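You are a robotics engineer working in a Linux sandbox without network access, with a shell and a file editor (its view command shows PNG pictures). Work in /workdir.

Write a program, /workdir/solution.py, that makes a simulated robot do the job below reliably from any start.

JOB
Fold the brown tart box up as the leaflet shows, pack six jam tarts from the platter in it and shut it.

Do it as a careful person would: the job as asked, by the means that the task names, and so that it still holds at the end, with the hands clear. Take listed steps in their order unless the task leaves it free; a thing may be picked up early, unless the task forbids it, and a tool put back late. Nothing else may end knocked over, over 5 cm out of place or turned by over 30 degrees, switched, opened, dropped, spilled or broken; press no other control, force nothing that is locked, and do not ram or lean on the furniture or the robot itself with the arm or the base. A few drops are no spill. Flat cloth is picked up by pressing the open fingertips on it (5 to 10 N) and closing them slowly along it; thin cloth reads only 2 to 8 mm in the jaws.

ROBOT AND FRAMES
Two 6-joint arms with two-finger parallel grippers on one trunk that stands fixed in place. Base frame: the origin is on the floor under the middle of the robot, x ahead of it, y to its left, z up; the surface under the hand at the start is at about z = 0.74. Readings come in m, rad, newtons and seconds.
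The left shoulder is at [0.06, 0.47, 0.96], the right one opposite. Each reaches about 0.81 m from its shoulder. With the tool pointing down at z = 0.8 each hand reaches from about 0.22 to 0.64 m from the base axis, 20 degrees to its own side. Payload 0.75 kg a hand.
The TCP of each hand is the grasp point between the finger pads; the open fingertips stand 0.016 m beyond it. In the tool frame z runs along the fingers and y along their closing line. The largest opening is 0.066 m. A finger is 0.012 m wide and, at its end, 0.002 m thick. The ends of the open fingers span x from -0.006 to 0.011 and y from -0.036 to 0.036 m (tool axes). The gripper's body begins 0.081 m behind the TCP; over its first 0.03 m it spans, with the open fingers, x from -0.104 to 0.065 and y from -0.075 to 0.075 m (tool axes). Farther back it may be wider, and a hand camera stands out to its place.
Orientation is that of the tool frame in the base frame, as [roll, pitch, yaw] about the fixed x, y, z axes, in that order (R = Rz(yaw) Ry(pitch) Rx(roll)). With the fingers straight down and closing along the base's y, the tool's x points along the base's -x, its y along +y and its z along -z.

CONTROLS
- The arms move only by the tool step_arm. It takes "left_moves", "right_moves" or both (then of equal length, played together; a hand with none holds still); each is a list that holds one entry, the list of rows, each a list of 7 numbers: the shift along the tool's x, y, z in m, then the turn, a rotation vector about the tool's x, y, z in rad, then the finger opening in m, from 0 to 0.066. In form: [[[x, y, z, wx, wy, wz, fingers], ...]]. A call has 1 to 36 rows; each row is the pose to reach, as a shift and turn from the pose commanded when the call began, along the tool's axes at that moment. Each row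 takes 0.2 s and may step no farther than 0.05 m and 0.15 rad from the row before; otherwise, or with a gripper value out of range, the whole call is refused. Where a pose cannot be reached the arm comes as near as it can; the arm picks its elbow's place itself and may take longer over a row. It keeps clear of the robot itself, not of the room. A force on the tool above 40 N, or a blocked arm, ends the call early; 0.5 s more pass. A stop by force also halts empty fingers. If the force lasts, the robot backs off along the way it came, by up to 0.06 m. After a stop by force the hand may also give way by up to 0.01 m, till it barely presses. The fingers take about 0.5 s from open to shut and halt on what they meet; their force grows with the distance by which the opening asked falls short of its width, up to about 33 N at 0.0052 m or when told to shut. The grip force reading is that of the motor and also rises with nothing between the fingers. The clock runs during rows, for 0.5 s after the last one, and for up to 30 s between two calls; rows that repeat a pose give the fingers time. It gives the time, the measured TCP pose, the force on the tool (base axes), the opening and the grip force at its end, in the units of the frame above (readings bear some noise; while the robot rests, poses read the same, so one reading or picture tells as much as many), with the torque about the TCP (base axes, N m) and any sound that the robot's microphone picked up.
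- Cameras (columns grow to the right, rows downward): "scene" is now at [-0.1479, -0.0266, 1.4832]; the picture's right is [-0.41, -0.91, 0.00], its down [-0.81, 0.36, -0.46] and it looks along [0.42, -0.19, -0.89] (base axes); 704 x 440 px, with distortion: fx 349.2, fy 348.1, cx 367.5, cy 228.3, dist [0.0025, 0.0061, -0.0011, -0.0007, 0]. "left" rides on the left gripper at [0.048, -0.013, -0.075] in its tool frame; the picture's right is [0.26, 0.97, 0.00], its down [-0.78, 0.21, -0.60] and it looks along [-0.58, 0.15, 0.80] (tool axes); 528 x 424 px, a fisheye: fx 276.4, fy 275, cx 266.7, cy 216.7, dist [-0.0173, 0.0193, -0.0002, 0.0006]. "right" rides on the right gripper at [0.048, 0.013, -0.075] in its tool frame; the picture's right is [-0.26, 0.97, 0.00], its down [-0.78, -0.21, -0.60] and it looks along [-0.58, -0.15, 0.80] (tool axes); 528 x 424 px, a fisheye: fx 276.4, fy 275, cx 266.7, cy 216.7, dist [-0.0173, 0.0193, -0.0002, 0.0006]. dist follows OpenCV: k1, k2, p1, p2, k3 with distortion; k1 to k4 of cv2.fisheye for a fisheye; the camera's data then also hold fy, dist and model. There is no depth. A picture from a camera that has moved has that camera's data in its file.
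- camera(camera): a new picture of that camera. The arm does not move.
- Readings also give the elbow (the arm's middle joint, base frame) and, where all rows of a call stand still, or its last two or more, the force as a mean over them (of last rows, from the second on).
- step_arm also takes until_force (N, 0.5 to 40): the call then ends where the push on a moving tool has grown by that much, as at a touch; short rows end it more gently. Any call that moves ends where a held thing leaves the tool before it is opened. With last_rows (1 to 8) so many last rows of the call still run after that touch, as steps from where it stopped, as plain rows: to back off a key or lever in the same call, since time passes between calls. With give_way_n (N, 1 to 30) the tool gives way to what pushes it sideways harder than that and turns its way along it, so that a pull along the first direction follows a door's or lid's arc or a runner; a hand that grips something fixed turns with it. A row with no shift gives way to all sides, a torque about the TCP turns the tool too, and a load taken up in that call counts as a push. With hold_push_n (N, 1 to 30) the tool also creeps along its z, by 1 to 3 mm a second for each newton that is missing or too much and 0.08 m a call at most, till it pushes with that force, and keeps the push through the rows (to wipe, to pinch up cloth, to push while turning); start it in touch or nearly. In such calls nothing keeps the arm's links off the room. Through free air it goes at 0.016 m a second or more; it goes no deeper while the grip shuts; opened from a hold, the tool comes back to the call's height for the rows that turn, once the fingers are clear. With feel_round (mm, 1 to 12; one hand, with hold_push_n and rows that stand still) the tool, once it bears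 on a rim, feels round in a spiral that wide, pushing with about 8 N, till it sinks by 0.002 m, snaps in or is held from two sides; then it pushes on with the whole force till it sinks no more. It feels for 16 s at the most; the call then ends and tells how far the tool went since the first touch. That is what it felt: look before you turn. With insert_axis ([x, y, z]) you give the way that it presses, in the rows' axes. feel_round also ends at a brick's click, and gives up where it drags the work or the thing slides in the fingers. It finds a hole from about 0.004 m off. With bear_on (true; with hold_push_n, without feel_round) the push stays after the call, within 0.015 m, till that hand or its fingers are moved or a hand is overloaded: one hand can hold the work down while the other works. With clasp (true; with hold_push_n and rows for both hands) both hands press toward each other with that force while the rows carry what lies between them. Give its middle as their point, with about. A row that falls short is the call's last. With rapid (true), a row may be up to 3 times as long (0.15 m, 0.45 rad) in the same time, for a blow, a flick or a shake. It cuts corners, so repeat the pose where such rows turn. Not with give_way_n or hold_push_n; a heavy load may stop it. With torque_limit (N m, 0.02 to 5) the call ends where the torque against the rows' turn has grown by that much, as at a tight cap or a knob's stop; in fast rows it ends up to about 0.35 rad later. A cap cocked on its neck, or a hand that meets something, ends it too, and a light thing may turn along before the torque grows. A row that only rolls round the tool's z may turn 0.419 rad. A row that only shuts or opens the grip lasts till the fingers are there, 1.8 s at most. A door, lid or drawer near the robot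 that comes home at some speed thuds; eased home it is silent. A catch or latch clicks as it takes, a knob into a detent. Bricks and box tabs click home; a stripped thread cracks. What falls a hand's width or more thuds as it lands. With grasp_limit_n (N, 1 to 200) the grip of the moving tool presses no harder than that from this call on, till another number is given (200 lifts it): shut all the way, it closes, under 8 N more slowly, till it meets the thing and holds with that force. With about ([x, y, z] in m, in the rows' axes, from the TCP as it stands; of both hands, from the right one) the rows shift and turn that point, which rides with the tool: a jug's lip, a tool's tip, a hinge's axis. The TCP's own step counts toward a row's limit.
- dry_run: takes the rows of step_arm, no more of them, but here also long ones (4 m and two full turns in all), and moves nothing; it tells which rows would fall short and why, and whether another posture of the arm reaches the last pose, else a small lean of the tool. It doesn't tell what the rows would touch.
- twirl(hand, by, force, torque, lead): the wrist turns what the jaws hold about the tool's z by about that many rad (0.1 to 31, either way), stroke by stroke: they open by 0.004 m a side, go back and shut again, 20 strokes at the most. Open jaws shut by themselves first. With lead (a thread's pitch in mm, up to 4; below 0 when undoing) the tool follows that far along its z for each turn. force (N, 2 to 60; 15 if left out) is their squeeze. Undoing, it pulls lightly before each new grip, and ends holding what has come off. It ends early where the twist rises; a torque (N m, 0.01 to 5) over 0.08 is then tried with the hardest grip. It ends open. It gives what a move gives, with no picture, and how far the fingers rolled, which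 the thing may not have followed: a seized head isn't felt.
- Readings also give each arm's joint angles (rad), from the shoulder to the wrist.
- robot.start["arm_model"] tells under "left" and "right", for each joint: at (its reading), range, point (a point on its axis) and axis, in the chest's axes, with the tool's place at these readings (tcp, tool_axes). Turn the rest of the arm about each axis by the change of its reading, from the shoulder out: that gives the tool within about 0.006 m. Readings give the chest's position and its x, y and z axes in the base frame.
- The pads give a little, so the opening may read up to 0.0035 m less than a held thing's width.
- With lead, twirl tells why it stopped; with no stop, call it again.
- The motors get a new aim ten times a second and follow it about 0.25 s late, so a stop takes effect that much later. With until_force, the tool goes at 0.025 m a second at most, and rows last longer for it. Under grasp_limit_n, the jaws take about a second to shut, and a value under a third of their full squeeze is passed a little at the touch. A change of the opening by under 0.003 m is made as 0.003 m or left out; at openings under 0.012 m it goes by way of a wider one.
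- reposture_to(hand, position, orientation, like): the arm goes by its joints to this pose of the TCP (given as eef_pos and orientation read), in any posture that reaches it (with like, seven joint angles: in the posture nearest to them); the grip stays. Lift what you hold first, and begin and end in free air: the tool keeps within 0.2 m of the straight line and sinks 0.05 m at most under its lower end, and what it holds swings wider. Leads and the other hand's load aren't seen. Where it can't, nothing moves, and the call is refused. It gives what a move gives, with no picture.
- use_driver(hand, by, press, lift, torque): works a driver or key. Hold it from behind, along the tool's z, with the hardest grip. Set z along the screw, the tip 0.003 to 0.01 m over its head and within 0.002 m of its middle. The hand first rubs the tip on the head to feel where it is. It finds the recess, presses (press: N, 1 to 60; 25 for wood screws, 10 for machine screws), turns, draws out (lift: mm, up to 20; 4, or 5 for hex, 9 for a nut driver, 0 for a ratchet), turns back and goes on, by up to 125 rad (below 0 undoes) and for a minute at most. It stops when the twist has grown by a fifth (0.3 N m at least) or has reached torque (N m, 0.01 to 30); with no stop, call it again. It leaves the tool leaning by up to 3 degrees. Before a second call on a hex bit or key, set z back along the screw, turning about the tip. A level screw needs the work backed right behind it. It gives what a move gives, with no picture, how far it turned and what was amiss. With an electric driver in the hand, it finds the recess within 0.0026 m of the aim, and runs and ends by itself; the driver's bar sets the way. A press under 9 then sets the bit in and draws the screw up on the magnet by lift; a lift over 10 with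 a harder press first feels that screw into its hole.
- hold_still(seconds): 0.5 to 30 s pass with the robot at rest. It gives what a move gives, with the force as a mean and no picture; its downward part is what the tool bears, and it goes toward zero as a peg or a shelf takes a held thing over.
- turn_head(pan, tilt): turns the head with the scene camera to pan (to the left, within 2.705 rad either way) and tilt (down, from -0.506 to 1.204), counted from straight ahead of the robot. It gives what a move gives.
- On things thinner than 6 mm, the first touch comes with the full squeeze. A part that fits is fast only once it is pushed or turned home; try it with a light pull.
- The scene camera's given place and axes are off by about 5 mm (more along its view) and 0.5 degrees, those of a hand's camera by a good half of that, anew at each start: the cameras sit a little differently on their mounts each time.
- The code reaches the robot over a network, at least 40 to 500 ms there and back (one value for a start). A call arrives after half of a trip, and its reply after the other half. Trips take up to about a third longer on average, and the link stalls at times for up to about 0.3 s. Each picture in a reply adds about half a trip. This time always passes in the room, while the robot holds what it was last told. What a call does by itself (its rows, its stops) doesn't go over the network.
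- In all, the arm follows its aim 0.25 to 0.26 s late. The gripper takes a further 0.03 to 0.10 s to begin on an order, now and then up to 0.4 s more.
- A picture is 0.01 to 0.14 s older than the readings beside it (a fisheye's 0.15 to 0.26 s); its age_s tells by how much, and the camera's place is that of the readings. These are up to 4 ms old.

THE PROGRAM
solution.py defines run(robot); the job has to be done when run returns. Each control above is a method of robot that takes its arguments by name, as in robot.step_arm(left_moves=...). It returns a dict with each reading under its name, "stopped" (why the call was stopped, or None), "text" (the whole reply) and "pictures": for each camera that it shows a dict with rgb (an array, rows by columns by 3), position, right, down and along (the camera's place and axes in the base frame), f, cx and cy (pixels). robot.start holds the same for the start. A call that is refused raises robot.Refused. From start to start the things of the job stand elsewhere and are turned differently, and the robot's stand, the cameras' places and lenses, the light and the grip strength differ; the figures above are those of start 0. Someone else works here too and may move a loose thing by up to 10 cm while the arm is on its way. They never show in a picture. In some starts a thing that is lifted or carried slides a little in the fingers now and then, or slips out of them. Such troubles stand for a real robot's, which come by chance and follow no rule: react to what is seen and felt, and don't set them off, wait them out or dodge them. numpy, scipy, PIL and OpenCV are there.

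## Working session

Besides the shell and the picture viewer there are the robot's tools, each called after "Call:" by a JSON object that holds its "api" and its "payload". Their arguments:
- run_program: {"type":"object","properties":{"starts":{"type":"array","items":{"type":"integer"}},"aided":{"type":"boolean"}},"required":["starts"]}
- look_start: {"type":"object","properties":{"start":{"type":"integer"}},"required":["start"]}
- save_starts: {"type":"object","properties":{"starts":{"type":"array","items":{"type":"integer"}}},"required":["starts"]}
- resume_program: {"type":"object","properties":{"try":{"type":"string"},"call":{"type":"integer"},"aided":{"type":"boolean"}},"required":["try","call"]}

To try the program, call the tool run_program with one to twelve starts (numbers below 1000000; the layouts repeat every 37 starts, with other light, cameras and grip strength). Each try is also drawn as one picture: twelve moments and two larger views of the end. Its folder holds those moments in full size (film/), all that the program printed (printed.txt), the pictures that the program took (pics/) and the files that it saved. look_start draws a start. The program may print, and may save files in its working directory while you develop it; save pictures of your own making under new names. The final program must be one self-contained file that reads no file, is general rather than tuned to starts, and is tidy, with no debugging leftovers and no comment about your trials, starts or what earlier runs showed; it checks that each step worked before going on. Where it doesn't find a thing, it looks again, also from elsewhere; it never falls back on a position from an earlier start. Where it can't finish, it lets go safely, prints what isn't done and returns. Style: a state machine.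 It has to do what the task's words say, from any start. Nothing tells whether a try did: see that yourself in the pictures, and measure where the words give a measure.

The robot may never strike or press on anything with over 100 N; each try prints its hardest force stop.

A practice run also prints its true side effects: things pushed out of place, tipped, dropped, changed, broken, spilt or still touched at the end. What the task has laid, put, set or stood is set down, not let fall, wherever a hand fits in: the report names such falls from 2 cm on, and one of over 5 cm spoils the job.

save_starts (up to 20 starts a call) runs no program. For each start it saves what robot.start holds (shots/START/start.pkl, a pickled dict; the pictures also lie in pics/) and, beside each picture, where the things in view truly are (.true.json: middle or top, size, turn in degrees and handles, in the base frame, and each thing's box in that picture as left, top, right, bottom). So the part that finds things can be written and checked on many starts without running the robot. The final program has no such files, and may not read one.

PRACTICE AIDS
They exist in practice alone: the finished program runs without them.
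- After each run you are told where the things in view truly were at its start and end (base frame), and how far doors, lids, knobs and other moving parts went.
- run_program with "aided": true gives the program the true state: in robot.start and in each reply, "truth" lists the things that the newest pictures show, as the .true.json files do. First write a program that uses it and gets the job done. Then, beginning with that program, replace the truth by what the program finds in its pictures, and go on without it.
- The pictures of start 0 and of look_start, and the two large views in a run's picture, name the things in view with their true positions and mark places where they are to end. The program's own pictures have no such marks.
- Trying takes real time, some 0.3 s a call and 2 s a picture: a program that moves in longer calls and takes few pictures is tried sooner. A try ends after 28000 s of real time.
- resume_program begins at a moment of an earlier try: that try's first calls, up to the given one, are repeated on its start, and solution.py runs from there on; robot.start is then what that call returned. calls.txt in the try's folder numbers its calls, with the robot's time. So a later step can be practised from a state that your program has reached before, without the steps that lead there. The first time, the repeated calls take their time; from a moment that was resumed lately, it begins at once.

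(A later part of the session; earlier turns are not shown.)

```bash
cd /workdir && cat src/l_front.py src/h_holds.py
```

```text
# ---------------------------------------------------------------- the double front wall

# The left hand rolls the curled flap up and over with one fingertip, pushes the near side wall in with the other,
# and then turns about the first until it stands astride the wall.  A row holds the front, top and inner folds,
# the fingertip's radius on the inner wall and its x, the hand's lean outward and sideways, its twist, the opening,
# the push on the inner wall and the push across the box.
ROLL = np.array([(15, 1, 57, 17.5, -66, 37, 10, 2, 66, 0, 0),
                 (19, 3, 75, 17.5, -66, 33, 16, 6, 66, 2.3, 0),
                 (32, 5, 84, 17.5, -66, 26, 26, 13, 66, 4, 0),
                 (60, 6, 87, 18, -65, 16, 34, 18, 66, 4.5, 0),
                 (61, 6, 87, 18, -62, 16, 36, 18, 42, 4.5, 1.2),
                 (90, 6, 88, 20, -62, 16, 34, 18, 42, 5, 1.2),
                 (90, 9, 105, 22, -62, 17, 28, 20, 41, 7, 1.2),
                 (90, 9, 107, 23, -62, 18, 24, 15, 62, 7, 0),
                 (90, 9, 107, 23, -62, 22, 18, -30, 66, 7, 0),
                 (90, 9, 107, 23, -62, 26, 14, -90, 66, 7, 0),
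                 (90, 9, 110, 23, -62, 27, 14, -90, 34, 7, 0)])
# Then it closes on the wall: the top and inner folds, the radius, the leans, the outer pad's gap and the push.
TUCK = np.array([(9, 110, 25, 27, 14, 4, 7), (15, 130, 26, 22, 15, 1, 8), (30, 135, 26, 13, 18, 0, 8),
                 (57, 123, 26, 5, 21, 1, 7), (57, 123, 22, 4, 21, 1, 10)])


def on_inner_wall(front, top, inner, radius):
    """The y and z of a point on the inner wall's outer face."""
    total = front + top + inner
    return ((FRONT_Y, 1.5) + 43 * heading(front) + 6.8 * heading(front + top) + radius * heading(total)
            + 1.5 * heading(total - 90))


def roll_hold(front, top, inner, radius, x, out, side, twist, width, push, across, lead=0):
    total = front + top + inner
    along, closing = -unit([-np.tan(side * DEG), np.tan(out * DEG), 1]), rot_z(twist * DEG) @ EX
    normal = np.r_[0, heading(total - 90)]
    tip = np.r_[x, on_inner_wall(front, top, inner, radius)]
    tip += (lead + 5 * abs(tool_axes(along, closing)[:, 0] @ normal)) * normal
    return Hold(tip, along, closing, width, 1, push=np.r_[across, push * heading(min(total + 78, 262))])


def tuck_hold(top, inner, radius, out, side, gap, push):
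    (y, z), (along, closing) = on_inner_wall(90, top, inner, radius), leaning(out, side)
    return Hold((-62, y, z), along, -closing, (FRONT_Y + 1.5 + gap - y) / cosd(out), 1, push=-push * EZ)


def astride(width, x=-50, z=9, gap=0, out=7, side=23, **options):
    """The left fingers astride the front wall, with the outer pad's end at a gap from it."""
    along, closing = leaning(out, side)
    return Hold((x, FRONT_Y + 1.5 + gap, z), along, -closing, width, -1, **options)


def ridge_hold(z, push=0):
    """Both right fingertips side by side on the front wall's top."""
    return Hold((48, FRONT_Y - 4.7, z), -unit([np.tan(6 * DEG), np.tan(2 * DEG), 1]), rot_z(122 * DEG) @ EY, 12,
                push=push)


def far_side_reach(y, lean):
    first = side_hold(1, 78, y, lean, 13).opened(26)
    return Reach("right", [first.drawn_back(55), first, side_hold(1, 91, y, lean, 13)])


FAR_SIDE = Choice(far_side_reach, ((-35, -18), (-45, -25), (-30, -35)))


def front_reaches():
    """The right hand on the far side wall, the left one on the front flap, the right one on the ridge."""
    first = roll_hold(*ROLL[0], lead=12)
    return [FAR_SIDE,
            Reach("left", [first.drawn_back(55), first] + [roll_hold(*row) for row in ROLL[2:]]
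                  + [tuck_hold(*TUCK[-1]), astride(10, out=3), astride(38, gap=6), astride(30, gap=6).drawn_back(70)]),
            Reach("right", [ridge_hold(100), ridge_hold(45)])]


def through(rows, hold, count=5):
    return [hold(*row) for a, b in zip(rows, rows[1:]) for row in [*blend(a, b, count), b]]


def roll_rows(angles):
    """The rows of the roll, begun from the folds as they stand."""
    rows = ROLL.copy()
    rows[0, :3] = [angles[fold] for fold in ("front", "top", "inner")]
    rows[1:, :3] = np.maximum(rows[1:, :3], rows[0, :3] + (2, 0, 8))
    for lean in (5, 6, 7):
        rows[:3, lean] = np.interp(rows[:3, :3].sum(1), ROLL[:4, :3].sum(1), ROLL[:4, lean])
    return rows


def roll_front_wall(scene):
    """Raises the front wall over the ears and folds its inner wall down; returns the left hand, which clamps both."""
    grip, reach = FAR_SIDE.pick(scene)

    def far_side_hold(angle):
        return side_hold(1, angle, *grip, 13, push=36)

    scene.park("left")
    right, side = Work(scene, reach), max(scene.angles["far side"] + 4, 75)
    first = far_side_hold(min(side, scene.angles["far side"] + 8))
    right.approach(first.opened(26).drawn_back(55))
    right.arrive(first.opened(26))
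    right.take_card(first)
    right.do([far_side_hold(side)] * 2, rest=2)

    left = Work(scene, front_reaches()[1])
    left.approach(roll_hold(*roll_rows(scene.angles)[0], lead=12).drawn_back(55))
    rows = roll_rows(scene.angles)
    left.arrive(roll_hold(*rows[0], lead=12))
    scene.expect({"front": (50, 15), "top": (15, 15), "inner": (70, 18), "near side": (scene.angles["near side"], 6),
                  **{ear_name(s, 1): (scene.angles[ear_name(s, 1)] + 4, 6) for s in SIDES}})
    left.do(through(rows[:4], roll_hold, 4))
    right.frame = left.frame
    right.do([far_side_hold(a) for a in steps(side, 91, 5)])
    lag = 0.0       # how much farther in the hand is sent, so that its fingertip stays well on the inner wall
    for part, count in ((rows[3:6], 4), (rows[5:7], 4), (rows[6:9], 5), (rows[8:], 5)):
        holds = through(part, roll_hold, count)
        left.do([hold.moved(-lag * EY) for hold in holds])
        miss = left.fingertip() - holds[-1].middle
        if miss[2] < -8:
            left.let_go(66, 55)
            raise Slip("the left hand slid off the inner wall")
        lag = np.clip(lag + miss[1] + 2, 0, 7)
    left.do(through(TUCK[:4], tuck_hold), 12)
    last = tuck_hold(*TUCK[-1])
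    left.do([last.but(grip=19)] * 2 + [last.but(grip=0)] * 5)
    for _ in range(5):
        if left.width > 10.5:
            left.do([last.but(grip=0)] * 5)
    if not 7 < left.width < 17:
        raise Trouble("the inner wall didn't fold down against the front wall")
    right.do([far_side_hold(90)], rest=0)
    right.let_go(26, 55)
    scene.expect({"front": (90, 1), "top": (55, 3), "inner": (123, 3), "far side": (88, 2), "near side": (87, 2),
                  "far front ear": (90, 1), "near front ear": (90, 1)})
    return left


class RidgePress:
    """The right hand pressing on the front wall's narrow top, steered so that it stays there."""

    def __init__(self, scene):
        self.work, self.offset = Work(scene, front_reaches()[2]), np.zeros(3)
        self.work.approach(ridge_hold(100), look=False)

    def land(self):
        self.work.look(5 * MM)
        self.work.arrive(ridge_hold(57))
        self.offset[:] = 0
        self.press(12, 22, 30)

    def press(self, *pushes):
        for push in pushes:
            hold = ridge_hold(47.5, push)
            self.work.do([hold.moved(self.offset)] * 2)
            tip = self.work.fingertip()
            if tip[2] < 42:
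                self.work.do([hold.but(push=0).moved(-8 * EY), ridge_hold(100)], rest=2)
                raise Slip("the right hand slid off the front wall")
            self.offset[:2] = np.clip(self.offset[:2] - 0.8 * (tip - hold.middle)[:2], -5, 5)

    def lift(self):
        self.work.do([ridge_hold(47.5, 16).moved(self.offset), ridge_hold(52), ridge_hold(100)], rest=2)


def latch_front_wall(scene, left):
    """Works the tabs down into their slots; True once they have clicked home.

    While the right hand presses, each squeeze of the left brings the tabs over the slots and each easing lets
    them sink."""
    ridge, firm = RidgePress(scene), astride(9.8, out=3, grip=0)
    scene.rig.heard = ""
    for landing in range(3):
        try:
            ridge.land()
            left.frame = scene.frame
            if landing == 0:
                width = left.width + 6
                left.do([astride(width, -62, 24, out=4, side=21)] * 3)
                left.do([astride(width, x, z, 1, 3, push=-5 * EZ) for x, z in ((-56, 16), (-50, 9))], rest=2)
            for pushes in ((37, 44), (44,), (48,), (52,), (52,)):
                if "click" not in scene.rig.heard:
                    left.do([firm] * 6)
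                    ridge.press(*pushes)
                    left.do([astride(12, out=3)] * 4)
            if "click" in scene.rig.heard:
                left.do([astride(30, gap=8)] * 3)
                ridge.press(48, 54)
                ridge.lift()
                left.do([astride(30, gap=8).drawn_back(70)], rest=2)
                return True
            left.do([firm] * 6)
            ridge.lift()
        except Slip:
            left.do([left.last.but(grip=0)] * 4)
    return False
# ---------------------------------------------------------------- holds
# A hold is a place of the hand in the box's frame: in mm and degrees, with z counted from the table.

PIN = 32            # the push that pins the card to the table; friction in the joints takes about 12 N of it
FIRM = 200          # the hardest grip
REACH = 0.597       # from the shoulder to the wrist
BASE = table_frame((0, 0, 0))


def sind(angle):
    return np.sin(angle * DEG)


def cosd(angle):
    return np.cos(angle * DEG)


def heading(angle):
    return np.array([cosd(angle), sind(angle)])


def steps(start, end, size):
    """Even steps from one value to another, without the first."""
    return np.linspace(start, end, max(1, int(np.ceil(abs(end - start) / size - 1e-9))) + 1)[1:]


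def blend(start, end, count):
    """Even steps from one row of values to another, both included."""
    return np.linspace(np.array(start, float), np.array(end, float), count + 1)


class Hold:
    def __init__(self, point, along, closing, width, finger=0, grip=None, push=0):
        """`point` is the end of the pad ahead (1) or behind (-1) along `closing`, or the middle (0).

        `grip` is the opening asked for, if not `width`; `push` is a force, or just its downward part."""
        self.axes = tool_axes(np.asarray(along, float), np.asarray(closing, float))
        self.middle = np.asarray(point, float) - finger * width / 2 * self.axes[:, 1]
        self.width = width
        self.grip = width if grip is None else grip
        self.push = push

    def pose(self, frame, turned):
        axes = frame[1] @ self.axes * [turned, turned, 1]
        return frame[0] + frame[1] @ self.middle * MM - axes @ TIP_CENTRE, axes

    def but(self, **changes):
        hold = copy.copy(self)
        vars(hold).update(changes)
        return hold

    def moved(self, shift):
        return self.but(middle=self.middle + shift)

    def drawn_back(self, distance):
        return self.moved(-distance * self.axes[:, 2]).but(push=0)

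    def opened(self, width):
        return self.but(width=width, grip=width, push=0)

    def swung(self, pivot, axis, angle):
        turn = rot(axis * angle * DEG)
        return self.but(axes=turn @ self.axes, middle=pivot + turn @ (self.middle - pivot))


class Seam:
    """The upright plane across a crease that lies on the table: u runs outward from the crease."""

    def __init__(self, x, y, out, length=0.0):
        self.origin, self.out, self.length = np.array([x, y, 0.0]), np.asarray(out, float), length

    def point(self, u, z):
        return self.origin + u * self.out + z * EZ

    def toward(self, angle):
        return cosd(angle) * self.out + sind(angle) * EZ

    def hold(self, u, z, lean, width, **options):
        """The inner fingertip at (u, z), with the hand leaning inward."""
        return Hold(self.point(u, z), self.toward(lean - 90), self.toward(lean), width, -1, **options)

    def on_flap(self, angle, radius, crease=None, **options):
        """The fingers shut on the faces of the flap, with their ends at a radius from the crease."""
        crease = self.point(0, 1.5) if crease is None else crease
        return Hold(crease + radius * self.toward(angle), -self.toward(angle), self.toward(angle - 90), 3,
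                    grip=0, **options)


def on_panel(name, angles, point, along, **options):
    """The fingers shut on the faces of a panel; the point and their direction are given as it lies flat."""
    r, t = panel_poses((np.zeros(3), np.eye(3)), angles)[name]
    return Hold(r @ point + t / MM, r @ along, r @ EZ, 3, grip=0, **options)


def side_hold(s, angle, y, lean, radius, **options):
    """The fingers shut on a side wall from above, the wrist leaning toward the front."""
    return on_panel(SIDES[s] + " side", {SIDES[s] + " side": angle}, (s * (SIDE_X + radius), y, 0),
                    (-s * cosd(lean), -sind(lean), 0), **options)


def leaning(out, side):
    """Axes for fingers that close along y, with the wrist leaning out over the front and toward the near side."""
    turn = rot(-out * DEG * EX)
    return -(cosd(side) * turn @ EZ - sind(side) * EX), turn @ EY


class Reach:
    """The holds that outline a piece of work for one hand, and the ways round that the hand may take."""

    def __init__(self, hand, holds, ways=(1, -1)):
        self.hand, self.holds, self.ways = hand, holds, ways

    def posture(self, frame, blocks, other=None, near=None, spare=0.0, gap=0.004):
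        """The way round and the posture in which the hand gets through best: (score, turned, joints) or None."""
        hand, best = self.hand, None
        for turned in self.ways:
            corners = [hold.pose(frame, turned) for hold in self.holds]
            if max(np.linalg.norm(p - WRIST_TO_TCP * r[:, 2] - shoulder(hand)) for p, r in corners) > REACH - spare:
                continue
            poses, widths = corners[:1], [self.holds[0].width * MM]
            for a, b, hold in zip(corners, corners[1:], self.holds[1:]):
                poses += line(a, b, 0.06, 0.18)
                widths += [hold.width * MM] * (len(poses) - len(widths))
            path = follow(hand, inverse(hand, *poses[0]), poses)
            if path is None or np.array(path)[:, 4].min() < 0.18 + 4 * spare:
                continue
            slack, room = min(map(joint_margin, path)), clearance(hand, path, widths, blocks, other).min()
            if slack > 0.04 + 4 * spare and room > gap + spare:
                score = min(slack, 0.3) + 10 * min(room, 0.035) - 0.1 * abs(np.array(path)[:, 3]).max()
                score -= 0 if near is None else 0.04 * abs(path[0] - near).max()
                if best is None or score > best[0]:
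                    best = (score, turned, path[0])
        return best


class Choice:
    """Ways to do one piece of work, the best first; each is a row of arguments for `reach_for`."""

    def __init__(self, reach_for, ways):
        self.ways, self.reaches = ways, [reach_for(*way) for way in ways]

    def posture(self, *arguments, **options):
        return next(filter(None, (reach.posture(*arguments, **options) for reach in self.reaches)), None)

    def pick(self, scene):
        """The way to take where the box stands now, and its reach."""
        options = list(zip(self.ways, self.reaches))
        return next((option for spare in (0.004, 0) for option in options
                     if option[1].posture(scene.frame, scene.obstacles, spare=spare)), options[0])


class Work:
    """One hand at one piece of work."""

    def __init__(self, scene, reach, frame=None, blocks=None):
        self.scene, self.rig, self.hand = scene, scene.rig, reach.hand
        self.arm = self.rig.arms[self.hand]
        self.frame = scene.frame if frame is None else frame
        blocks = scene.obstacles if blocks is None else blocks
        other = scene.other_arm(self.hand)
        best = (reach.posture(self.frame, blocks, other, self.arm.aimed_joints)
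                or reach.posture(self.frame, blocks, other, self.arm.aimed_joints, gap=-0.004))
        if best is None:
            raise Trouble(f"the {self.hand} hand can't work there")
        _, self.turned, self.posture = best
        self.last = reach.holds[0]

    @property
    def width(self):
        return self.arm.width / MM

    def fingertip(self, finger=0):
        """Where the end of a pad truly is."""
        position, axes = self.arm.pose
        tip = position + axes @ (TIP_CENTRE + finger * self.turned * self.arm.width / 2 * EY)
        return (tip - self.frame[0]) @ self.frame[1] / MM

    def approach(self, hold, look=True):
        """Travels to a hold in free air, and looks at the box from there."""
        goal = inverse(self.hand, *hold.pose(self.frame, self.turned), self.posture)
        self.scene.travel(self.hand, goal, hold.grip * MM)
        self.last = hold
        if look:
            self.look()

    def look(self, spread=2 * MM):
        self.scene.look(self.hand, spread)
        frame = self.scene.frame
        if np.linalg.norm(frame[0] - self.frame[0]) + 0.2 * np.linalg.norm(frame[1][0] - self.frame[1][0]) > 0.04:
            raise Trouble("the box isn't where it was")
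        self.frame = frame

    def reaches(self, hold):
        return follow(self.hand, self.arm.aimed_joints, [hold.pose(self.frame, self.turned)]) is not None

    def path(self, holds, step):
        poses, extras, last = [], [], self.arm.aimed_pose
        for hold in holds:
            poses += line(last, hold.pose(self.frame, self.turned), step, 0.12)
            push = hold.push if np.isscalar(hold.push) else self.frame[1] @ hold.push
            extras += [(hold.grip * MM, push)] * (len(poses) - len(extras))
            last = poses[-1]
        joints = follow(self.hand, self.arm.aimed_joints, poses)
        if joints is None:
            raise Trouble(f"the {self.hand} hand can't reach its work")
        return [(q, *extra) for q, extra in zip(joints, extras)]

    def do(self, holds, squeeze=FIRM, rest=1, step=0.025):
        """Goes through the holds.  Returns False if it stopped because a held thing left the fingers."""
        stopped = self.rig.play({self.hand: self.path(holds, step)}, rest, grasp_limit_n=squeeze)
        self.last = holds[-1]
        if stopped and "left the tool" not in stopped:
            raise Trouble(f"the {self.hand} hand was stopped ({stopped})")
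        return not stopped

    def carry(self, holds, squeeze=FIRM, rest=1, step=0.025):
        """Goes through holds in which the fingers have to keep what they hold."""
        if not self.do(holds, squeeze, rest, step):
            raise Trouble(f"the {self.hand} hand lost its hold")

    def arrive(self, hold):
        """Goes to a hold that touches nothing, exactly."""
        self.do([hold])
        self.rig.settle(self.hand)

    def clamp(self, holds, widest=6.5):
        """Goes through holds in which the fingers shut, and waits for them.  Returns whether they hold a panel."""
        self.do(holds, rest=2)
        if self.width > 4:
            self.do(holds[-1:] * 3)
        return 0.8 < self.width < widest

    def take_card(self, hold):
        """Shuts the fingers on a panel that stands between them."""
        if not self.clamp([hold.but(push=0)] * 3):
            raise Trouble(f"the {self.hand} hand missed the card")

    def let_go(self, width=24, distance=70):
        hold = self.last.opened(width)
        ease = [self.last.but(push=self.last.push / 2), self.last.but(push=0)] if np.any(self.last.push) else []
        self.do(ease + [hold] * 3 + [hold.drawn_back(distance)], rest=2)

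    def lift_off(self, distance=80):
        """Takes the push off fingertips that press on something, and draws them back."""
        self.do([self.last.but(push=self.last.push / 2), self.last.moved(4 * EZ).but(push=0),
                 self.last.moved(4 * EZ).drawn_back(distance)], rest=2)
```

```bash
cd /workdir && cat src/f_motion.py src/i_scene.py
```

```text
# ---------------------------------------------------------------- moving the arms

OPEN = 0.066
NARROWEST = 0.005                           # a smaller opening is asked as none, as the jaws leave out small steps
TIP = 0.016                                 # the fingertips beyond the TCP
SAG = np.array([0, 0.145, 0.13, 0.65, 0.5, 0]) * DEG            # per N m of weight
GIVE = np.array([0.6, 0.145, 0.13, 0.65, 0.5, 2.5]) * DEG       # per N m of load
PLAY = np.array([0.3, 0.22, 0.28, 0.13, 0.12, 0.28]) * DEG      # half the dead band of friction
PLAY_BY_LOAD = np.array([0, 0.065, 0.05, 0, 0, 0]) * DEG
MOST_ROWS = 36


class Trouble(Exception):
    """A step didn't work."""


class Slip(Trouble):
    """Fingertips slid off what they pressed on."""


def follow(hand, q, poses):
    """The joints for poses in a row, from a posture on; None where one is out of reach."""
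    result = []
    for position, axes in poses:
        q = inverse(hand, position, axes, q)
        if joint_margin(q) < 0:
            return None
        result.append(q)
    return result


def line(start, end, step=0.03, turn=0.1):
    """Poses along a straight line between two poses, without the first."""
    (p0, r0), (p1, r1) = start, end
    spin = rotvec(r0.T @ r1)
    count = max(1, int(np.ceil(max(np.linalg.norm(p1 - p0) / step, np.linalg.norm(spin) / turn) - 1e-6)))
    return [(p0 + (p1 - p0) * k / count, r0 @ rot(spin * k / count)) for k in range(1, count + 1)]


def swing(hand, start, end):
    """Joints along a straight line between two postures, without the first."""
    poses = [forward(hand, start + (end - start) * t) for t in np.linspace(0, 1, 13)]
    pace = max(max(np.linalg.norm(b[0] - a[0]) / 0.042, np.linalg.norm(rotvec(a[1].T @ b[1])) / 0.13)
               for a, b in zip(poses, poses[1:]))
    count = max(1, int(np.ceil(max(12 * pace, abs(end - start).max() / 0.2))))
    return [start + (end - start) * k / count for k in range(1, count + 1)]


class Arm:
    """What is known of one arm: readings, the pose it aims at, and the command that gets it there."""

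    def __init__(self, hand, estimate, reply):
        self.hand, self.estimate = hand, estimate
        self.read(reply)
        self.grip = OPEN
        self.slack = np.zeros(6)        # where the joints stand in their dead bands
        self.bias = np.zeros(6)         # what the model of sag and friction misses here
        self.aim = self.joints.copy()
        self.command = self.joints - SAG * gravity_torque(hand, self.joints)

    def read(self, reply):
        hand = self.hand
        self.tool_reading = (np.array(reply[hand + "_eef_pos"]),
                             Rotation.from_euler("xyz", reply[hand + "_orientation"]).as_matrix())
        rough = np.delete(reply[hand + "_joint angles"], 2)
        fine = inverse(hand, *self.tool_reading, rough)
        self.joints = fine if abs(fine - rough).max() < 0.005 else rough
        self.force = np.array(reply.get(hand + "_mean force", reply[hand + "_ft_force"]))
        self.torque = np.array(reply[hand + "_torque"])
        self.width = reply[hand + "_grip_width"]
        self.squeeze = reply[hand + "_gripper_force"]

    @property
    def true_joints(self):
        return self.estimate.true_joints(self.hand, self.joints)

    @property
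    def pose(self):
        """Where the TCP truly is."""
        return forward(self.hand, self.true_joints)

    @property
    def aimed_joints(self):
        return self.estimate.true_joints(self.hand, self.aim)

    @property
    def aimed_pose(self):
        return forward(self.hand, self.aimed_joints)

    def restart(self):
        """After a stop the robot takes the place it has got to as its command."""
        self.aim, self.slack = self.joints.copy(), np.zeros(6)
        self.command = self.joints - SAG * gravity_torque(self.hand, self.joints) + self.bias

    def commands(self, path):
        """Commands, with sag and friction made up for, for a list of (true joints, opening, push)."""
        result, last = [], self.command
        for q, grip, push in path:
            aim = self.estimate.reading_for(self.hand, q)
            load = gravity_torque(self.hand, aim)
            band = PLAY + PLAY_BY_LOAD * abs(load)
            if np.isscalar(push) and push:
                self.slack *= 0.7
            else:
                self.slack = np.clip(self.slack + 8 * (aim - self.aim), -band, band)
            self.bias *= np.exp(-abs(aim - self.aim).max() / 0.8)
            self.aim, self.grip = aim, self.grip if grip is None else float(min(grip, OPEN)) * (grip > NARROWEST)
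            tcp, tool, points, joint_axes = chain(self.hand, q)
            effort = cross(joint_axes, tcp + TIP * tool[:, 2] - points) @ (-push * EZ if np.isscalar(push) else push)
            command = aim - SAG * load + GIVE * effort + self.slack + self.bias
            (p0, r0), (p1, r1) = forward(self.hand, last), forward(self.hand, command)
            count = int(max(np.linalg.norm(p1 - p0) / 0.046, np.linalg.norm(rotvec(r0.T @ r1)) / 0.14)) + 1
            result += [(last + (command - last) * k / count, self.grip) for k in range(1, count + 1)]
            last = command
        return result

    def correct(self):
        """Learns from how far the joints are off their aims; only for an arm that touches nothing."""
        error = self.aim - self.joints
        band = PLAY + PLAY_BY_LOAD * abs(gravity_torque(self.hand, self.aim))
        off = abs(error) > np.array([0.05, 0.05, 0.07, 0.15, 0.12, 0.25]) * DEG
        onward = self.slack * np.sign(error) > 0.8 * band
        self.bias = np.clip(self.bias + off * error * np.where(onward, 1.0, 0.5), -1.5 * DEG, 1.5 * DEG)
        self.slack = np.where(off, np.sign(error) * band, self.slack)

    def rows(self, commands):
        position, axes = forward(self.hand, self.command)
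        result = []
        for q, grip in commands:
            p, r = forward(self.hand, q)
            result.append([*map(float, axes.T @ (p - position)), *map(float, rotvec(axes.T @ r)), grip])
        self.command = commands[-1][0]
        return [result]


class Rig:
    """The robot: both arms, the cameras and the estimate that they feed."""

    def __init__(self, robot):
        self.robot = robot
        self.estimate = Estimate()
        self.arms = {hand: Arm(hand, self.estimate, robot.start) for hand in HANDS}
        self.heard = ""
        self.stops = 0
        table, card = bench_palette(Picture("scene", robot.start["pictures"]["scene"]))
        tables = {camera: bench_palette(Picture(camera, data))[0] for camera, data in robot.start["pictures"].items()}
        self.palettes = {camera: (own, own + card - table) for camera, own in tables.items()}

    def take(self, reply):
        for arm in self.arms.values():
            arm.read(reply)
        self.heard += reply["text"]
        return reply

    def play(self, paths, rest=0, **options):
        """Plays paths of one or both hands together.  Returns why the robot stopped, if it did."""
        paths = {hand: self.arms[hand].commands(path + path[-1:] * rest) for hand, path in paths.items()}
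        length = max(len(path) for path in paths.values())
        paths = {hand: path + path[-1:] * (length - len(path)) for hand, path in paths.items()}
        first = 0
        while first < length:
            count = self.rows_that_fit(paths, first, length)
            moves = {hand + "_moves": self.arms[hand].rows(path[first:first + count])
                     for hand, path in paths.items()}
            reply = self.take(self.robot.step_arm(**moves, **options))
            if reply["stopped"] or "out of reach" in reply["text"]:
                self.stops += 1
                for hand in HANDS if reply["stopped"] else paths:
                    self.arms[hand].restart()
                return reply["stopped"] or "out of reach"
            first += count
        return None

    @staticmethod
    def rows_that_fit(paths, first, length):
        count = min(MOST_ROWS, length - first)
        for hand, path in paths.items():
            start = forward(hand, path[first][0])[1]
            for k in range(count):
                if np.linalg.norm(rotvec(start.T @ forward(hand, path[first + k][0])[1])) > 2.5:
                    count = k
                    break
        return count

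    def settle(self, hand, within=0.8 * MM, tries=4):
        """Brings a free hand to its aim."""
        arm = self.arms[hand]
        for _ in range(tries):
            if np.linalg.norm(arm.pose[0] - arm.aimed_pose[0]) < within:
                return
            arm.correct()
            if self.play({hand: [(arm.aimed_joints, None, 0)]}, rest=1):
                return

    def reposture(self, hand, q):
        """Goes to a posture by the joints, which also makes the command known exactly."""
        arm = self.arms[hand]
        arm.bias[:] = 0
        command = arm.commands([(q, None, 0)])[-1][0]
        position, axes = forward(hand, command)
        self.take(self.robot.reposture_to(
            hand=hand, position=position.tolist(), like=np.insert(command, 2, 0).tolist(),
            orientation=Rotation.from_matrix(axes).as_euler("xyz").tolist()))
        arm.command = command

    def picture(self, camera):
        data = self.robot.camera(camera=camera)["pictures"][camera]
        if camera == "scene":
            picture = Picture(camera, data)
        else:
            arm = self.arms[camera]
            picture = Picture(camera, data, arm.joints, arm.tool_reading)
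        picture.sort_colours(self.palettes[camera])
        self.estimate.place_camera(picture)
        return picture

    def turn_head(self, toward):
        """Turns the scene camera to a spot on the table."""
        pan = float(np.arctan2(toward[1], toward[0] + 0.15))
        tilt = float(np.arctan2(0.74, np.hypot(toward[1], toward[0] + 0.15)))
        self.take(self.robot.turn_head(pan=pan, tilt=min(tilt, 1.2)))

# ---------------------------------------------------------------- what stands on the table

PARK = {hand: inverse(hand, np.array([0.30, 0.47 * SIDE[hand], 1.07]), DOWN) for hand in HANDS}
GAZES = ((0.42, -0.14), (0.42, -0.4), (0.42, 0.12))         # spots on the bench that the head turns to
REFOLD = {"top": 3, "lid": 4}       # how much less than the other folds these may change unforeseen


class Scene:
    """The box, the things around it, and the ways between them."""

    def __init__(self, robot):
        self.rig = Rig(robot)
        self.estimate = self.rig.estimate
        self.platter = self.leaflet = None
        self.tarts = []
        self.pushed = set()     # the things that have been pushed aside
        self.pinches = collections.Counter()    # how often each side wall has been pinched, and in which way
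        self.bench_from = (0.245, -0.72)        # the box is safe on the bench this near and this far to the right
        self.clamp = None       # the left hand's work while it holds the front wall together
        self.stage = None       # the stage of the work that the box has been placed for
        self.cramped = False    # whether no one place suits all of that stage
        self.steady = None      # the left hand's work while it holds the box down, and the count of stops before it

    @property
    def frame(self):
        return table_frame(self.estimate.place)

    @property
    def angles(self):
        return self.estimate.angles

    @property
    def things(self):
        """What stands on the bench beside the box."""
        return ([thing for thing in (self.platter, self.leaflet) if thing]
                + [Tart(spot) for spot in self.tarts if not self.holds(spot)])

    @property
    def obstacles(self):
        return [SHOULDER_PLATE] + self.things + [Tart(spot) for spot in self.tarts if self.holds(spot)]

    def holds(self, spot):
        """Whether a spot lies within the box."""
        return abs(self.in_box_frame(spot)[:2]).max() < 90

    def in_box_frame(self, point):
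        origin, axes = self.frame
        return (point - origin) @ axes / MM

    def expect(self, folds):
        """Takes note of the angle that each of some folds is about to have, and by how much it may differ."""
        for fold, (angle, spread) in folds.items():
            self.estimate.expect(fold, angle, spread)

    def other_arm(self, hand):
        arm = self.rig.arms[OTHER[hand]]
        return arm_points(arm.hand, arm.true_joints, arm.width)

    def travel(self, hand, goal, grip=None):
        arm = self.rig.arms[hand]
        blocks = self.obstacles + [TABLE] + box_blocks(self.estimate.poses())
        route = find_route(hand, arm.aimed_joints, goal, max(arm.width, grip or 0), blocks, self.other_arm(hand))
        stopped = self.rig.play({hand: [(q, grip, 0) for q in route]}, rest=2, grasp_limit_n=FIRM)
        if stopped:
            raise Trouble(f"the {hand} hand was stopped on its way ({stopped})")

    def park(self, *hands):
        if "left" in hands:
            self.let_box_go()
        for hand in hands:
            if abs(self.rig.arms[hand].aimed_joints - PARK[hand]).max() > 0.2:
                self.travel(hand, PARK[hand], OPEN)

    def let_box_go(self):
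        if self.steady:
            (work, _), self.steady = self.steady, None
            work.lift_off(90)

    def withdraw(self):
        """Lets go of everything and draws both hands back, whatever they were doing."""
        self.steady = None
        for hand in HANDS[::-1]:
            arm = self.rig.arms[hand]
            position, axes = arm.pose
            if position[2] > TABLE_Z + 0.14 and arm.squeeze < 2:
                continue
            arm.aim = arm.joints.copy()
            grip = min(OPEN, arm.width + 0.018)
            path = [(arm.aimed_joints, grip, 0)] * 3
            for shift in (0.02 * EZ - 0.07 * axes[:, 2], -0.07 * axes[:, 2], 0.06 * EZ, 0.02 * EZ):
                way = follow(hand, arm.aimed_joints, line((position, axes), (position + shift, axes), 0.015))
                if way:
                    path += [(q, grip, 0) for q in way]
                    break
            for _ in range(2):
                if not self.rig.play({hand: path}, rest=2, grasp_limit_n=FIRM):
                    break
        for hand, arm in self.rig.arms.items():
            if arm.pose[0][2] > TABLE_Z + 0.06:
                self.rig.reposture(hand, arm.aimed_joints)

    def see_things(self, picture):
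        """Places the platter, its tarts and the leaflet, as far as a picture shows them plainly."""
        score, centre, yaw = find_platter(picture)
        if score > 0.55:
            self.platter = Block((*centre, TABLE_Z), rot_z(yaw), (*PLATTER_HALF, PLATTER_HEIGHT))
            spots = find_tarts(picture, centre - 0.17, centre + 0.17, TABLE_Z + PLATTER_HEIGHT)
            self.tarts = [spot for spot in spots if self.platter.distance(spot) < 0.005][:6]
        score, foot, yaw = find_leaflet(picture)
        if score > 0.25:
            axes, (width, height) = leaflet_axes(yaw), LEAFLET_SIZE
            self.leaflet = Block((*foot, TABLE_Z) + axes @ (0.042, 0, height / 2), axes,
                                 (0.05, width / 2 + 0.005, height / 2 + 0.005))

    def look(self, hand=None, spread=2 * MM):
        """Brings the box's place and folds up to date; it may have been pushed by about `spread`."""
        self.estimate.loosen_box(spread)
        doubts = {fold: self.estimate.doubt(fold) for fold in FOLDS}
        pictures = [self.rig.picture(camera) for camera in ("scene", hand) if camera]
        fit = self.match(pictures)
        for gaze in GAZES:
            if fit:
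                break
            self.withdraw()
            self.park(*HANDS)
            self.rig.turn_head(gaze)
            fit = self.match([self.rig.picture("scene")])
            self.rig.turn_head(GAZES[0])
            if fit and hand:
                raise Trouble("the box was out of sight")
        if not fit:
            raise Trouble("the box can't be found")
        fit = self.review(fit)
        for fold, doubt in doubts.items():
            if len(fit.pictures) == 1 and doubt > 4:        # the scene camera alone doesn't settle a fold
                self.expect({fold: (self.angles[fold], 0.8 * doubt)})
        self.estimate.last_seen = self.angles
        return fit

    def review(self, fit):
        """Looks over the whole range of each fold whose panel the pictures don't bear out."""
        estimate = self.estimate
        for fold in FOLDS:
            if fit.support(fold) < 0.3:
                found, angles = (estimate.x, estimate.cov), estimate.angles
                fit.undo()
                self.expect({name: (angles[name], 22) for name in carried_by(fold) if fit.support(name) < 0.3})
                other = Fit(estimate, fit.pictures)
                if other.support(fold) > 0.45 and other.score > fit.score + 7:
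                    fit = other
                else:
                    estimate.x, estimate.cov = found
        return fit

    def match(self, pictures):
        """Fits the box as it is expected, or else as moved or as folded otherwise; None if nothing fits."""
        estimate = self.estimate
        near = Fit(estimate, pictures)
        if len(pictures) > 1 and near.agreement()[1] < 0.5:
            near.undo()
            near = Fit(estimate, pictures[:1])
        if near.agreement()[0] > 0.75:
            return near
        best, found, share = near, (estimate.x, estimate.cov), np.nan_to_num(near.agreement()[0])
        for refold, shift in ((False, True), (True, False), (True, True)):
            misfits = [fold for fold in FOLDS if refold and best.agreement(carried_by(fold))[0] < 0.55]
            if share > 0.75 or refold and not misfits:
                break
            near.undo()
            if shift:
                estimate.put_box(search_box(estimate, pictures[0]), 5 * MM)
            for fold in misfits:
                estimate.expect(fold, estimate.angles[fold], max(estimate.doubt(fold), REFOLD.get(fold, 12)))
            fit = Fit(estimate, pictures)
            if fit.agreement()[0] > max(0.55, share + 0.1):
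                best, found, share = fit, (estimate.x, estimate.cov), fit.agreement()[0]
        if share > 0.5:
            estimate.x, estimate.cov = found
            return best
        near.undo()
        return None
```

```bash
cd /workdir && cat src/o_machine.py src/b_box.py
```

```text
# ---------------------------------------------------------------- the job, as a state machine
# Each state looks at how far the job has got, does one piece of work and names the state that comes next.

CORNERS = ((-1, -1), (1, -1), (-1, 1), (1, 1))          # a side wall, and the end from which it is raised
ONE_SIDE = {corner: Stage(side_reaches(*corner)) for corner in CORNERS}
OTHER_SIDE = {corner: Stage(side_reaches(*corner) + EAR_REACHES, (0.425, -0.21, -6), 0.06) for corner in CORNERS}
EARS = Stage(EAR_REACHES, (0.425, -0.21, -6), 0.08)
TIPPING = Stage([PIN_CREASE, FRONT_CREASE], (0.425, -0.21, -2), 0.08)
CURL = Stage([curl_reach()], (0.425, -0.275, -3), 0.025)
FRONT = Stage(front_reaches() + [back_crease_reach()], (0.41, -0.19, -10), 0.012, lid_rises=True)
LID = Stage(LID_REACHES, (0.405, -0.155, 0), 0.025, lid_rises=True)
PACK = Stage(pack_reaches(), (0.385, -0.14, -3), 0.035, lid_rises=True)


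def survey(scene):
    """Finds the flat blank, the platter and the leaflet."""
    for hand in HANDS:
        scene.rig.reposture(hand, PARK[hand])
    blank = (0, None, None)
    for gaze in GAZES:
        scene.rig.turn_head(gaze)
        picture = scene.rig.picture("scene")
        scene.see_things(picture)
        blank = max(blank, find_blank(picture), key=lambda found: found[0])
        if blank[0] > 0.55 and scene.platter:
            scene.rig.turn_head(GAZES[0])
            scene.estimate.put_box((*blank[1], blank[2]), 12 * MM)
            scene.look()
            scene.bench_from = np.minimum(scene.bench_from, box_points(scene.estimate.poses()).min(0)[:2] - 0.035)
            return learn_right_arm
    raise Trouble("the blank or the platter can't be found")


def low_sides(scene):
    """The side walls that have yet to be raised; less will do once an ear that is folded in hinders the work."""
    return [s for s in SIDES if scene.angles[SIDES[s] + " side"]
            < (48 if max(scene.angles[ear_name(s, end)] for end in (1, -1)) > 40 else 66)]


def next_corner(scene):
    """The corner at which work on a side wall has been begun, or else the one that is best to reach; its stage."""
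    def way(corner):
        place = stages[corner].choose(scene, ONE_SIDE[corner].reaches)
        folded = scene.angles[ear_name(*corner)] > 40
        return 1.0 if place is None else apart(place, scene.estimate.place) + 0.2 * (corner[1] > 0) + 0.5 * folded

    low = low_sides(scene)
    stages = {corner: (OTHER_SIDE if len(low) == 1 else ONE_SIDE)[corner] for corner in CORNERS if corner[0] in low}
    corner = next((corner for corner in stages if stages[corner] is scene.stage), None) or min(stages, key=way)
    return corner, stages[corner]


def learn_right_arm(scene):
    """Looks at the blank with the right hand's camera: from wherever it reaches, then from close by."""
    way = scene.in_box_frame(shoulder("right")) * (1, 1, 0)
    views = [((0, -60, 0) + unit(way) * max(np.linalg.norm(way) - 440, back) + height * EZ, (0, -60, 0), turn)
             for back, height, turn in ((20, 290, 0), (90, 220, 40), (130, 250, -30))]
    used = calibrate(scene, "right", views)
    if used:
        scene.park("right")
        scene.see_things(scene.rig.picture("scene"))
        next_corner(scene)[1].make_room(scene)
    if used + calibrate(scene, "right", VIEWS["right"]) < 4:
        raise Trouble("the right hand's camera doesn't show the blank")
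    return raise_sides


def raise_sides(scene):
    if not low_sides(scene):
        return fold_ears
    (s, end), stage = next_corner(scene)
    side, ear = scene.angles[SIDES[s] + " side"], scene.angles[ear_name(s, end)]
    if side < 29:
        kind = "wall" if side >= 9 else "lever" if ear >= 11 else "ear"
        stage.make_room(scene, pinch_reach(s, end, kind))
        pinch_up(scene, s, end, kind)
    else:
        stage.make_room(scene, crease_reach(s, end))
        crease_side(scene, s, end)
    return raise_sides


def fold_ears(scene):
    if any(scene.angles[SIDES[s] + " side"] < 58 for s in low_sides(scene)):
        return raise_sides
    for s, end in ((-1, -1), (-1, 1), (1, 1), (1, -1)):
        if scene.angles[ear_name(s, end)] < 54:
            EARS.make_room(scene, sweep_reach(s, end))
            sweep_ear(scene, s, end)
            return fold_ears
    return learn_left_arm


def learn_left_arm(scene):
    scene.park("right")
    scene.see_things(scene.rig.picture("scene"))
    EARS.make_room(scene, PIN_FRONT)
    scene.park("right")
    if calibrate(scene, "left", VIEWS["left"]) < 2:
        raise Trouble("the left hand's camera doesn't show the box")
    return square_back_ears


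def square_back_ears(scene):
    for s in SIDES:
        ear = scene.angles[ear_name(s, -1)]
        if ear < 84:
            EARS.make_room(scene, squeeze_reach(s), PIN_FRONT)
            hold_box_down(scene, PIN_FRONT.pick(scene)[1])
            squeeze_ear(scene, s, 165 if ear < 76 else 170)
            return square_back_ears
    scene.park("left")
    return break_creases


def break_creases(scene):
    angles = scene.angles
    if min(angles[ear_name(s, 1)] for s in SIDES) < 45:
        return fold_ears
    if angles["inner"] < 40 and angles["front"] < 13:
        TIPPING.make_room(scene)
        break_front_crease(scene)
    elif angles["inner"] < 40:
        CURL.make_room(scene)
        curl_inner_wall(scene)
    elif angles["back"] < 15:
        FRONT.make_room(scene, back_crease_reach())
        break_back_crease(scene)
    else:
        return close_front
    return break_creases


def close_front(scene):
    FRONT.make_room(scene, *front_reaches())
    scene.clamp = roll_front_wall(scene)
    return latch_front


def latch_front(scene):
    if not latch_front_wall(scene, scene.clamp):
        raise Trouble("the front wall's tabs didn't click home")
    scene.expect({"front": (89, 12), "top": (85, 2), "inner": (94, 2), "far side": (89, 5), "near side": (89, 5)})
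    scene.look("right", 4 * MM)
    return check_front


def review_front(scene):
    """Sees how the front wall stands after the hands have had to let go of it."""
    scene.park(*HANDS)
    scene.expect({"front": (66, 14), "top": (45, 20), "inner": (85, 14), "far side": (78, 7), "near side": (78, 7),
                  "far front ear": (75, 8), "near front ear": (75, 8)})
    scene.look()
    return check_front


def check_front(scene):
    """With the hands off it, the front wall stays upright only if its tabs are in their slots."""
    if scene.angles["front"] < 80:
        return break_creases
    square = dict.fromkeys(("front", "far side", "near side", "far front ear", "near front ear"), (89.2, 0.5))
    scene.expect({**square, "top": (85, 2), "inner": (94, 2)})
    return fold_lid


def fold_lid(scene):
    angles = scene.angles
    raised = angles["back"] + angles["lid"] > 12
    flat = [s for s in SIDES if angles[SIDES[s] + " wing"] < 42]
    slanted = [s for s in SIDES if angles[SIDES[s] + " wing"] < 86]
    if not slanted and angles["flap"] > 40 and raised:
        return pack_tarts
    loose_flap = {"flap": (-12, 8)} if angles["flap"] < 20 else {}
    if flat and raised:
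        holds, results = wing_twist(flat[0]), {SIDES[flat[0]] + " wing": (56, 12), "back": (angles["back"], 4),
                                               "lid": (-3, 3), **loose_flap}
    elif angles["flap"] <= 40 and raised:
        holds, results = flap_fold, {"flap": (51, 10), "back": (16, 6), "lid": (-2, 3)}
    elif slanted and not flat and angles["flap"] > 40:
        s = slanted[0]
        LID.make_room(scene, brace_reach(), hem_reach(s))
        hold_box_down(scene, brace_reach())
        hem_wing(scene, s, (171 if s > 0 else 175) + 4 * (angles[SIDES[s] + " wing"] > 75))
        return fold_lid
    else:
        holds, results = lid_lift, {"back": (21, 7), "lid": (-2, 3), "far wing": (angles["far wing"], 3)}
    reach = held_reach(holds(angles))
    LID.make_room(scene, brace_reach(), reach)
    hold_box_down(scene, brace_reach())
    fold_by_grip(scene, holds, results)
    return fold_lid


def count_tarts(scene):
    find_all_tarts(scene)
    if len(scene.tarts) < 6:
        raise Trouble("not all six tarts can be found")
    return shut_lid if all(packed(scene, spot) for spot in scene.tarts) else place_tart


def pack_tarts(scene):
    scene.let_box_go()
    PACK.make_room(scene, *shut_reaches())
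    return count_tarts


def place_tart(scene):
    if all(packed(scene, spot) for spot in scene.tarts):
        return count_tarts
    move_tart(scene, next_move(scene))
    return place_tart


def shut_lid(scene):
    PACK.make_room(scene, *shut_reaches(), brace_reach(CLEAR_OF_FLAP))
    hold_box_down(scene, brace_reach(CLEAR_OF_FLAP))
    left, right = swing_lid_over(scene)
    if not tuck_flap(left):
        raise Trouble("the flap doesn't go in")
    press_lid_home(left)
    right.do([backstop(15), backstop(15).drawn_back(100)], rest=2)
    return check_lid


def check_lid(scene):
    """With the hands clear, sees whether the lid stays shut; if not, which step has to be done again."""
    scene.park(*HANDS)
    if lid_stands_open(scene):
        if scene.angles["lid"] > 10:
            scene.expect({"back": (49, 8), "lid": (49, 8), "flap": (40, 18)})
        scene.look(spread=10 * MM)
        square = all(scene.angles[SIDES[s] + " wing"] > 86 for s in SIDES)
        return count_tarts if square and scene.angles["flap"] > 35 else fold_lid
    scene.expect({"back": (88, 2), "lid": (87, 6), "flap": (90, 3)})
    scene.look(spread=8 * MM)
    work = Work(scene, lid_press_reach())
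    work.approach(work.last)
    if scene.angles["back"] + scene.angles["lid"] > 174:
        scene.park("left")
        return None
    press_lid_again(work)
    return check_lid


# For each state: what isn't done if it fails, how often it may run, and the state to go on with after trouble.
STATES_OF_JOB = {
    survey: ("the things are not found", 2, survey),
    learn_right_arm: ("the box is not folded", 3, learn_right_arm),
    raise_sides: ("the side walls are not up", 36, raise_sides),
    fold_ears: ("the ears are not folded in", 14, fold_ears),
    learn_left_arm: ("the box is only partly folded", 5, learn_left_arm),
    square_back_ears: ("the back ears are not square", 10, square_back_ears),
    break_creases: ("the front wall is not up", 26, break_creases),
    close_front: ("the front wall is not latched", 12, break_creases),
    latch_front: ("the front wall is not latched", 4, review_front),
    review_front: ("the front wall may not be latched", 6, review_front),
    check_front: ("the front wall may not be latched", 5, review_front),
    fold_lid: ("the lid's wings and flap are not folded", 18, fold_lid),
    pack_tarts: ("the tarts are not packed", 3, pack_tarts),
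    count_tarts: ("the tarts are not all packed", 12, count_tarts),
    place_tart: ("the tarts are not all packed", 34, count_tarts),
    shut_lid: ("the lid is not shut", 4, check_lid),
    check_lid: ("the lid may not be quite shut", 7, check_lid),
}


class Job:
    def __init__(self, robot):
        self.scene, self.state = Scene(robot), survey
        self.runs = dict.fromkeys(STATES_OF_JOB, 0)
        self.lost = 0       # how often in a row the box couldn't be found after trouble

    def step(self):
        """Runs the present state; after trouble the hands let go and the box is looked at afresh."""
        undone, most, fallback = STATES_OF_JOB[self.state]
        self.runs[self.state] += 1
        if self.runs[self.state] > most or self.lost > 3:
            print(f"Giving up: {undone}, and nothing after that is done.")
            self.state = None
            self.attempt(self.scene.withdraw)
            self.attempt(lambda: self.scene.park(*HANDS))
            return
        try:
            self.state, self.lost = self.state(self.scene), 0
        except (Trouble, self.scene.rig.robot.Refused) as trouble:
            print(f"Trying again, as {trouble}.")
            self.state = fallback
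            self.attempt(self.scene.withdraw)
            if fallback is not survey:
                self.scene.estimate.doubt_folds()
                self.lost = 0 if self.attempt(lambda: self.scene.look(spread=10 * MM)) else self.lost + 1

    def attempt(self, action):
        """Does something that may fail without ending the job.  Returns whether it worked."""
        try:
            action()
        except (Trouble, self.scene.rig.robot.Refused) as trouble:
            print(f"Going on, though {trouble}.")
            return False
        return True


def run(robot):
    job = Job(robot)
    while job.state:
        job.step()
# ---------------------------------------------------------------- the box
# Box frame: origin in the middle of the floor panel, halfway through the card;
# y points to the front wall, z up.  "Far" is the +x side, "near" the -x side.

HALF_CARD = 1.5 * MM
SIDE_X, EAR_Y, FRONT_Y, TOP_Y, INNER_Y = 96.5, 98.2, 101.7, 144.7, 151.5
BACK_Y, LID_Y, FLAP_Y, WING_X = -101.6, -145.0, -338.5, 91.8
SIDES = {1: "far", -1: "near"}


class Hull:
    """The convex hull of an outline."""

    def __init__(self, outline):
        corners = cv2.convexHull(outline.astype(np.float32))[:, 0].astype(float)
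        self.inward = unit(np.roll(corners, -1, 0) - corners)[:, ::-1] * [-1, 1]
        self.offset = (corners * self.inward).sum(1)

    def depth(self, points):
        """How far 2-D points lie within it."""
        return (points @ self.inward.T - self.offset).min(-1)


class Panel:
    """A stiff piece of the blank.  The outline is in mm, as it lies flat."""

    def __init__(self, parent, pivot, axis, outline, creases):
        self.parent = parent
        self.pivot = np.array([*pivot, 0.0]) * MM
        self.axis = np.array([*axis, 0.0])
        self.outline = np.array(outline, float) * MM
        self.creases = creases          # sides of the outline that are not cut edges
        self.hull = Hull(self.outline)


def make_panels():
    def both(half):
        return half + [(-x, y) for x, y in reversed(half)]

    panels = {
        "floor": Panel(None, (0, 0), (1, 0), both([(SIDE_X, FRONT_Y), (SIDE_X, BACK_Y)]), (0, 1, 2, 3)),
        "front": Panel("floor", (0, FRONT_Y), (1, 0), both([(98.5, TOP_Y), (98.5, FRONT_Y)]), (1, 3)),
        "top": Panel("front", (0, TOP_Y), (1, 0), both([(94, INNER_Y), (94, TOP_Y)]), (1, 3)),
        "inner": Panel("top", (0, INNER_Y), (1, 0), both(
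            [(37, 192.8), (39, 195.8), (67, 195.8), (69, 192.8), (91.3, 192.8), (94, INNER_Y)]), (5,)),
        "back": Panel("floor", (0, BACK_Y), (-1, 0), both([(SIDE_X, BACK_Y), (SIDE_X, LID_Y)]), (1, 3)),
        "lid": Panel("back", (0, LID_Y), (-1, 0), both([(WING_X, LID_Y), (WING_X, FLAP_Y)]), (0, 1, 2, 3)),
        "flap": Panel("lid", (0, FLAP_Y), (-1, 0), both([(87.6, FLAP_Y), (75.6, -373.8)]), (3,)),
    }
    for s, name in SIDES.items():
        def half(parent, pivot, axis, outline, creases):
            return Panel(parent, (s * pivot[0], pivot[1]), axis, [(s * x, y) for x, y in outline], creases)

        side = name + " side"
        panels[side] = half("floor", (SIDE_X, 0), (0, -s), [
            (SIDE_X, EAR_Y), (140, EAR_Y), (140, -EAR_Y), (SIDE_X, -EAR_Y)], (0, 2, 3))
        panels[name + " front ear"] = half(side, (119, EAR_Y), (1, 0), [
            (100, EAR_Y), (100, 154.3), (128, 154.3), (138.1, 134.3), (138.1, EAR_Y)], (4,))
        panels[name + " back ear"] = half(side, (119, -EAR_Y), (-1, 0), [
            (100, -EAR_Y), (100, -149.6), (128, -149.6), (138.1, -129.4), (138.1, -EAR_Y)], (4,))
        panels[name + " wing"] = half("lid", (WING_X, -240), (0, -s), [
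            (WING_X, -151), (102.4, -154.5), (111.9, -162.9), (127.3, -189), (127.3, -318.7),
            (WING_X, -333)], (5,))
    return panels


PANELS = make_panels()
NAMES = list(PANELS)
FOLDS = NAMES[1:]
SLOTS = [np.array([(s * 35, 92.8), (s * 71.5, 92.8), (s * 71.5, 97.2), (s * 35, 97.2)]) * MM for s in (1, -1)]


def table_frame(place):
    """The origin and axes of a thing that lies on the table at (x, y, yaw)."""
    return np.array([place[0], place[1], TABLE_Z]), rot_z(place[2])


def panel_poses(frame, angles):
    """For each panel the (R, t) that takes its flat coordinates to the base frame; angles are in degrees."""
    poses = {"floor": (frame[1], frame[0] + HALF_CARD * EZ)}
    for name in FOLDS:
        panel = PANELS[name]
        r, t = poses[panel.parent]
        turn = rot(panel.axis * angles.get(name, 0.0) * DEG)
        poses[name] = (r @ turn, t + r @ (panel.pivot - turn @ panel.pivot))
    return poses


def carried_by(fold):
    """The panels that turn with a fold."""
    names = [fold]
    for name in FOLDS:
        names += [name] * (PANELS[name].parent in names)
    return names


def sample_edges():
    """Points along all edges: panel, edge number, fold (0 on a cut edge), flat position and outward normal."""
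    rings = [(name, p.outline, p.creases, 1) for name, p in PANELS.items()]
    rings += [("floor", slot, (), -1) for slot in SLOTS]
    rows, edge = [], 0
    for name, outline, creases, sense in rings:
        following = np.roll(outline, -1, 0)
        sense *= np.sign((outline[:, 0] * following[:, 1] - outline[:, 1] * following[:, 0]).sum())
        folds = [fold for fold in FOLDS if name in (fold, PANELS[fold].parent)]
        for i, (a, b) in enumerate(zip(outline, following)):
            length, middle = np.linalg.norm(b - a), np.r_[(a + b) / 2, 0]
            if length < 4.2 * MM:
                continue
            fold = min(folds, key=lambda f: abs(cross(PANELS[f].axis, middle - PANELS[f].pivot)[2]))
            normal = sense * unit(b - a)[::-1] * [1, -1]
            count = max(1, int(length / ((9 if i in creases else 5) * MM)))
            rows += [(NAMES.index(name), edge, NAMES.index(fold) * (i in creases),
                      *(a + (b - a) * (k + 0.5) / count), 0, *normal, 0) for k in range(count)]
            edge += 1
    rows = np.array(rows)
    return (*rows[:, :3].T.astype(int), rows[:, 3:6], rows[:, 6:9])


EDGE_PANEL, EDGE_NUMBER, EDGE_FOLD, EDGE_POINT, EDGE_NORMAL = sample_edges()


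def first_hit(poses, eye, directions):
    """For rays from the eye, the distance to the nearest panel's face."""
    best = np.full(len(directions), np.inf)
    for name, (r, t) in poses.items():
        start, d = (eye - t) @ r, directions @ r
        reach = (np.sign(start[2]) * HALF_CARD - start[2]) / (d[:, 2] + 1e-12)
        hit = (reach > 0) & (reach < best) & (PANELS[name].hull.depth(start[:2] + d[:, :2] * reach[:, None]) > 0)
        best[hit] = reach[hit]
    return best
```

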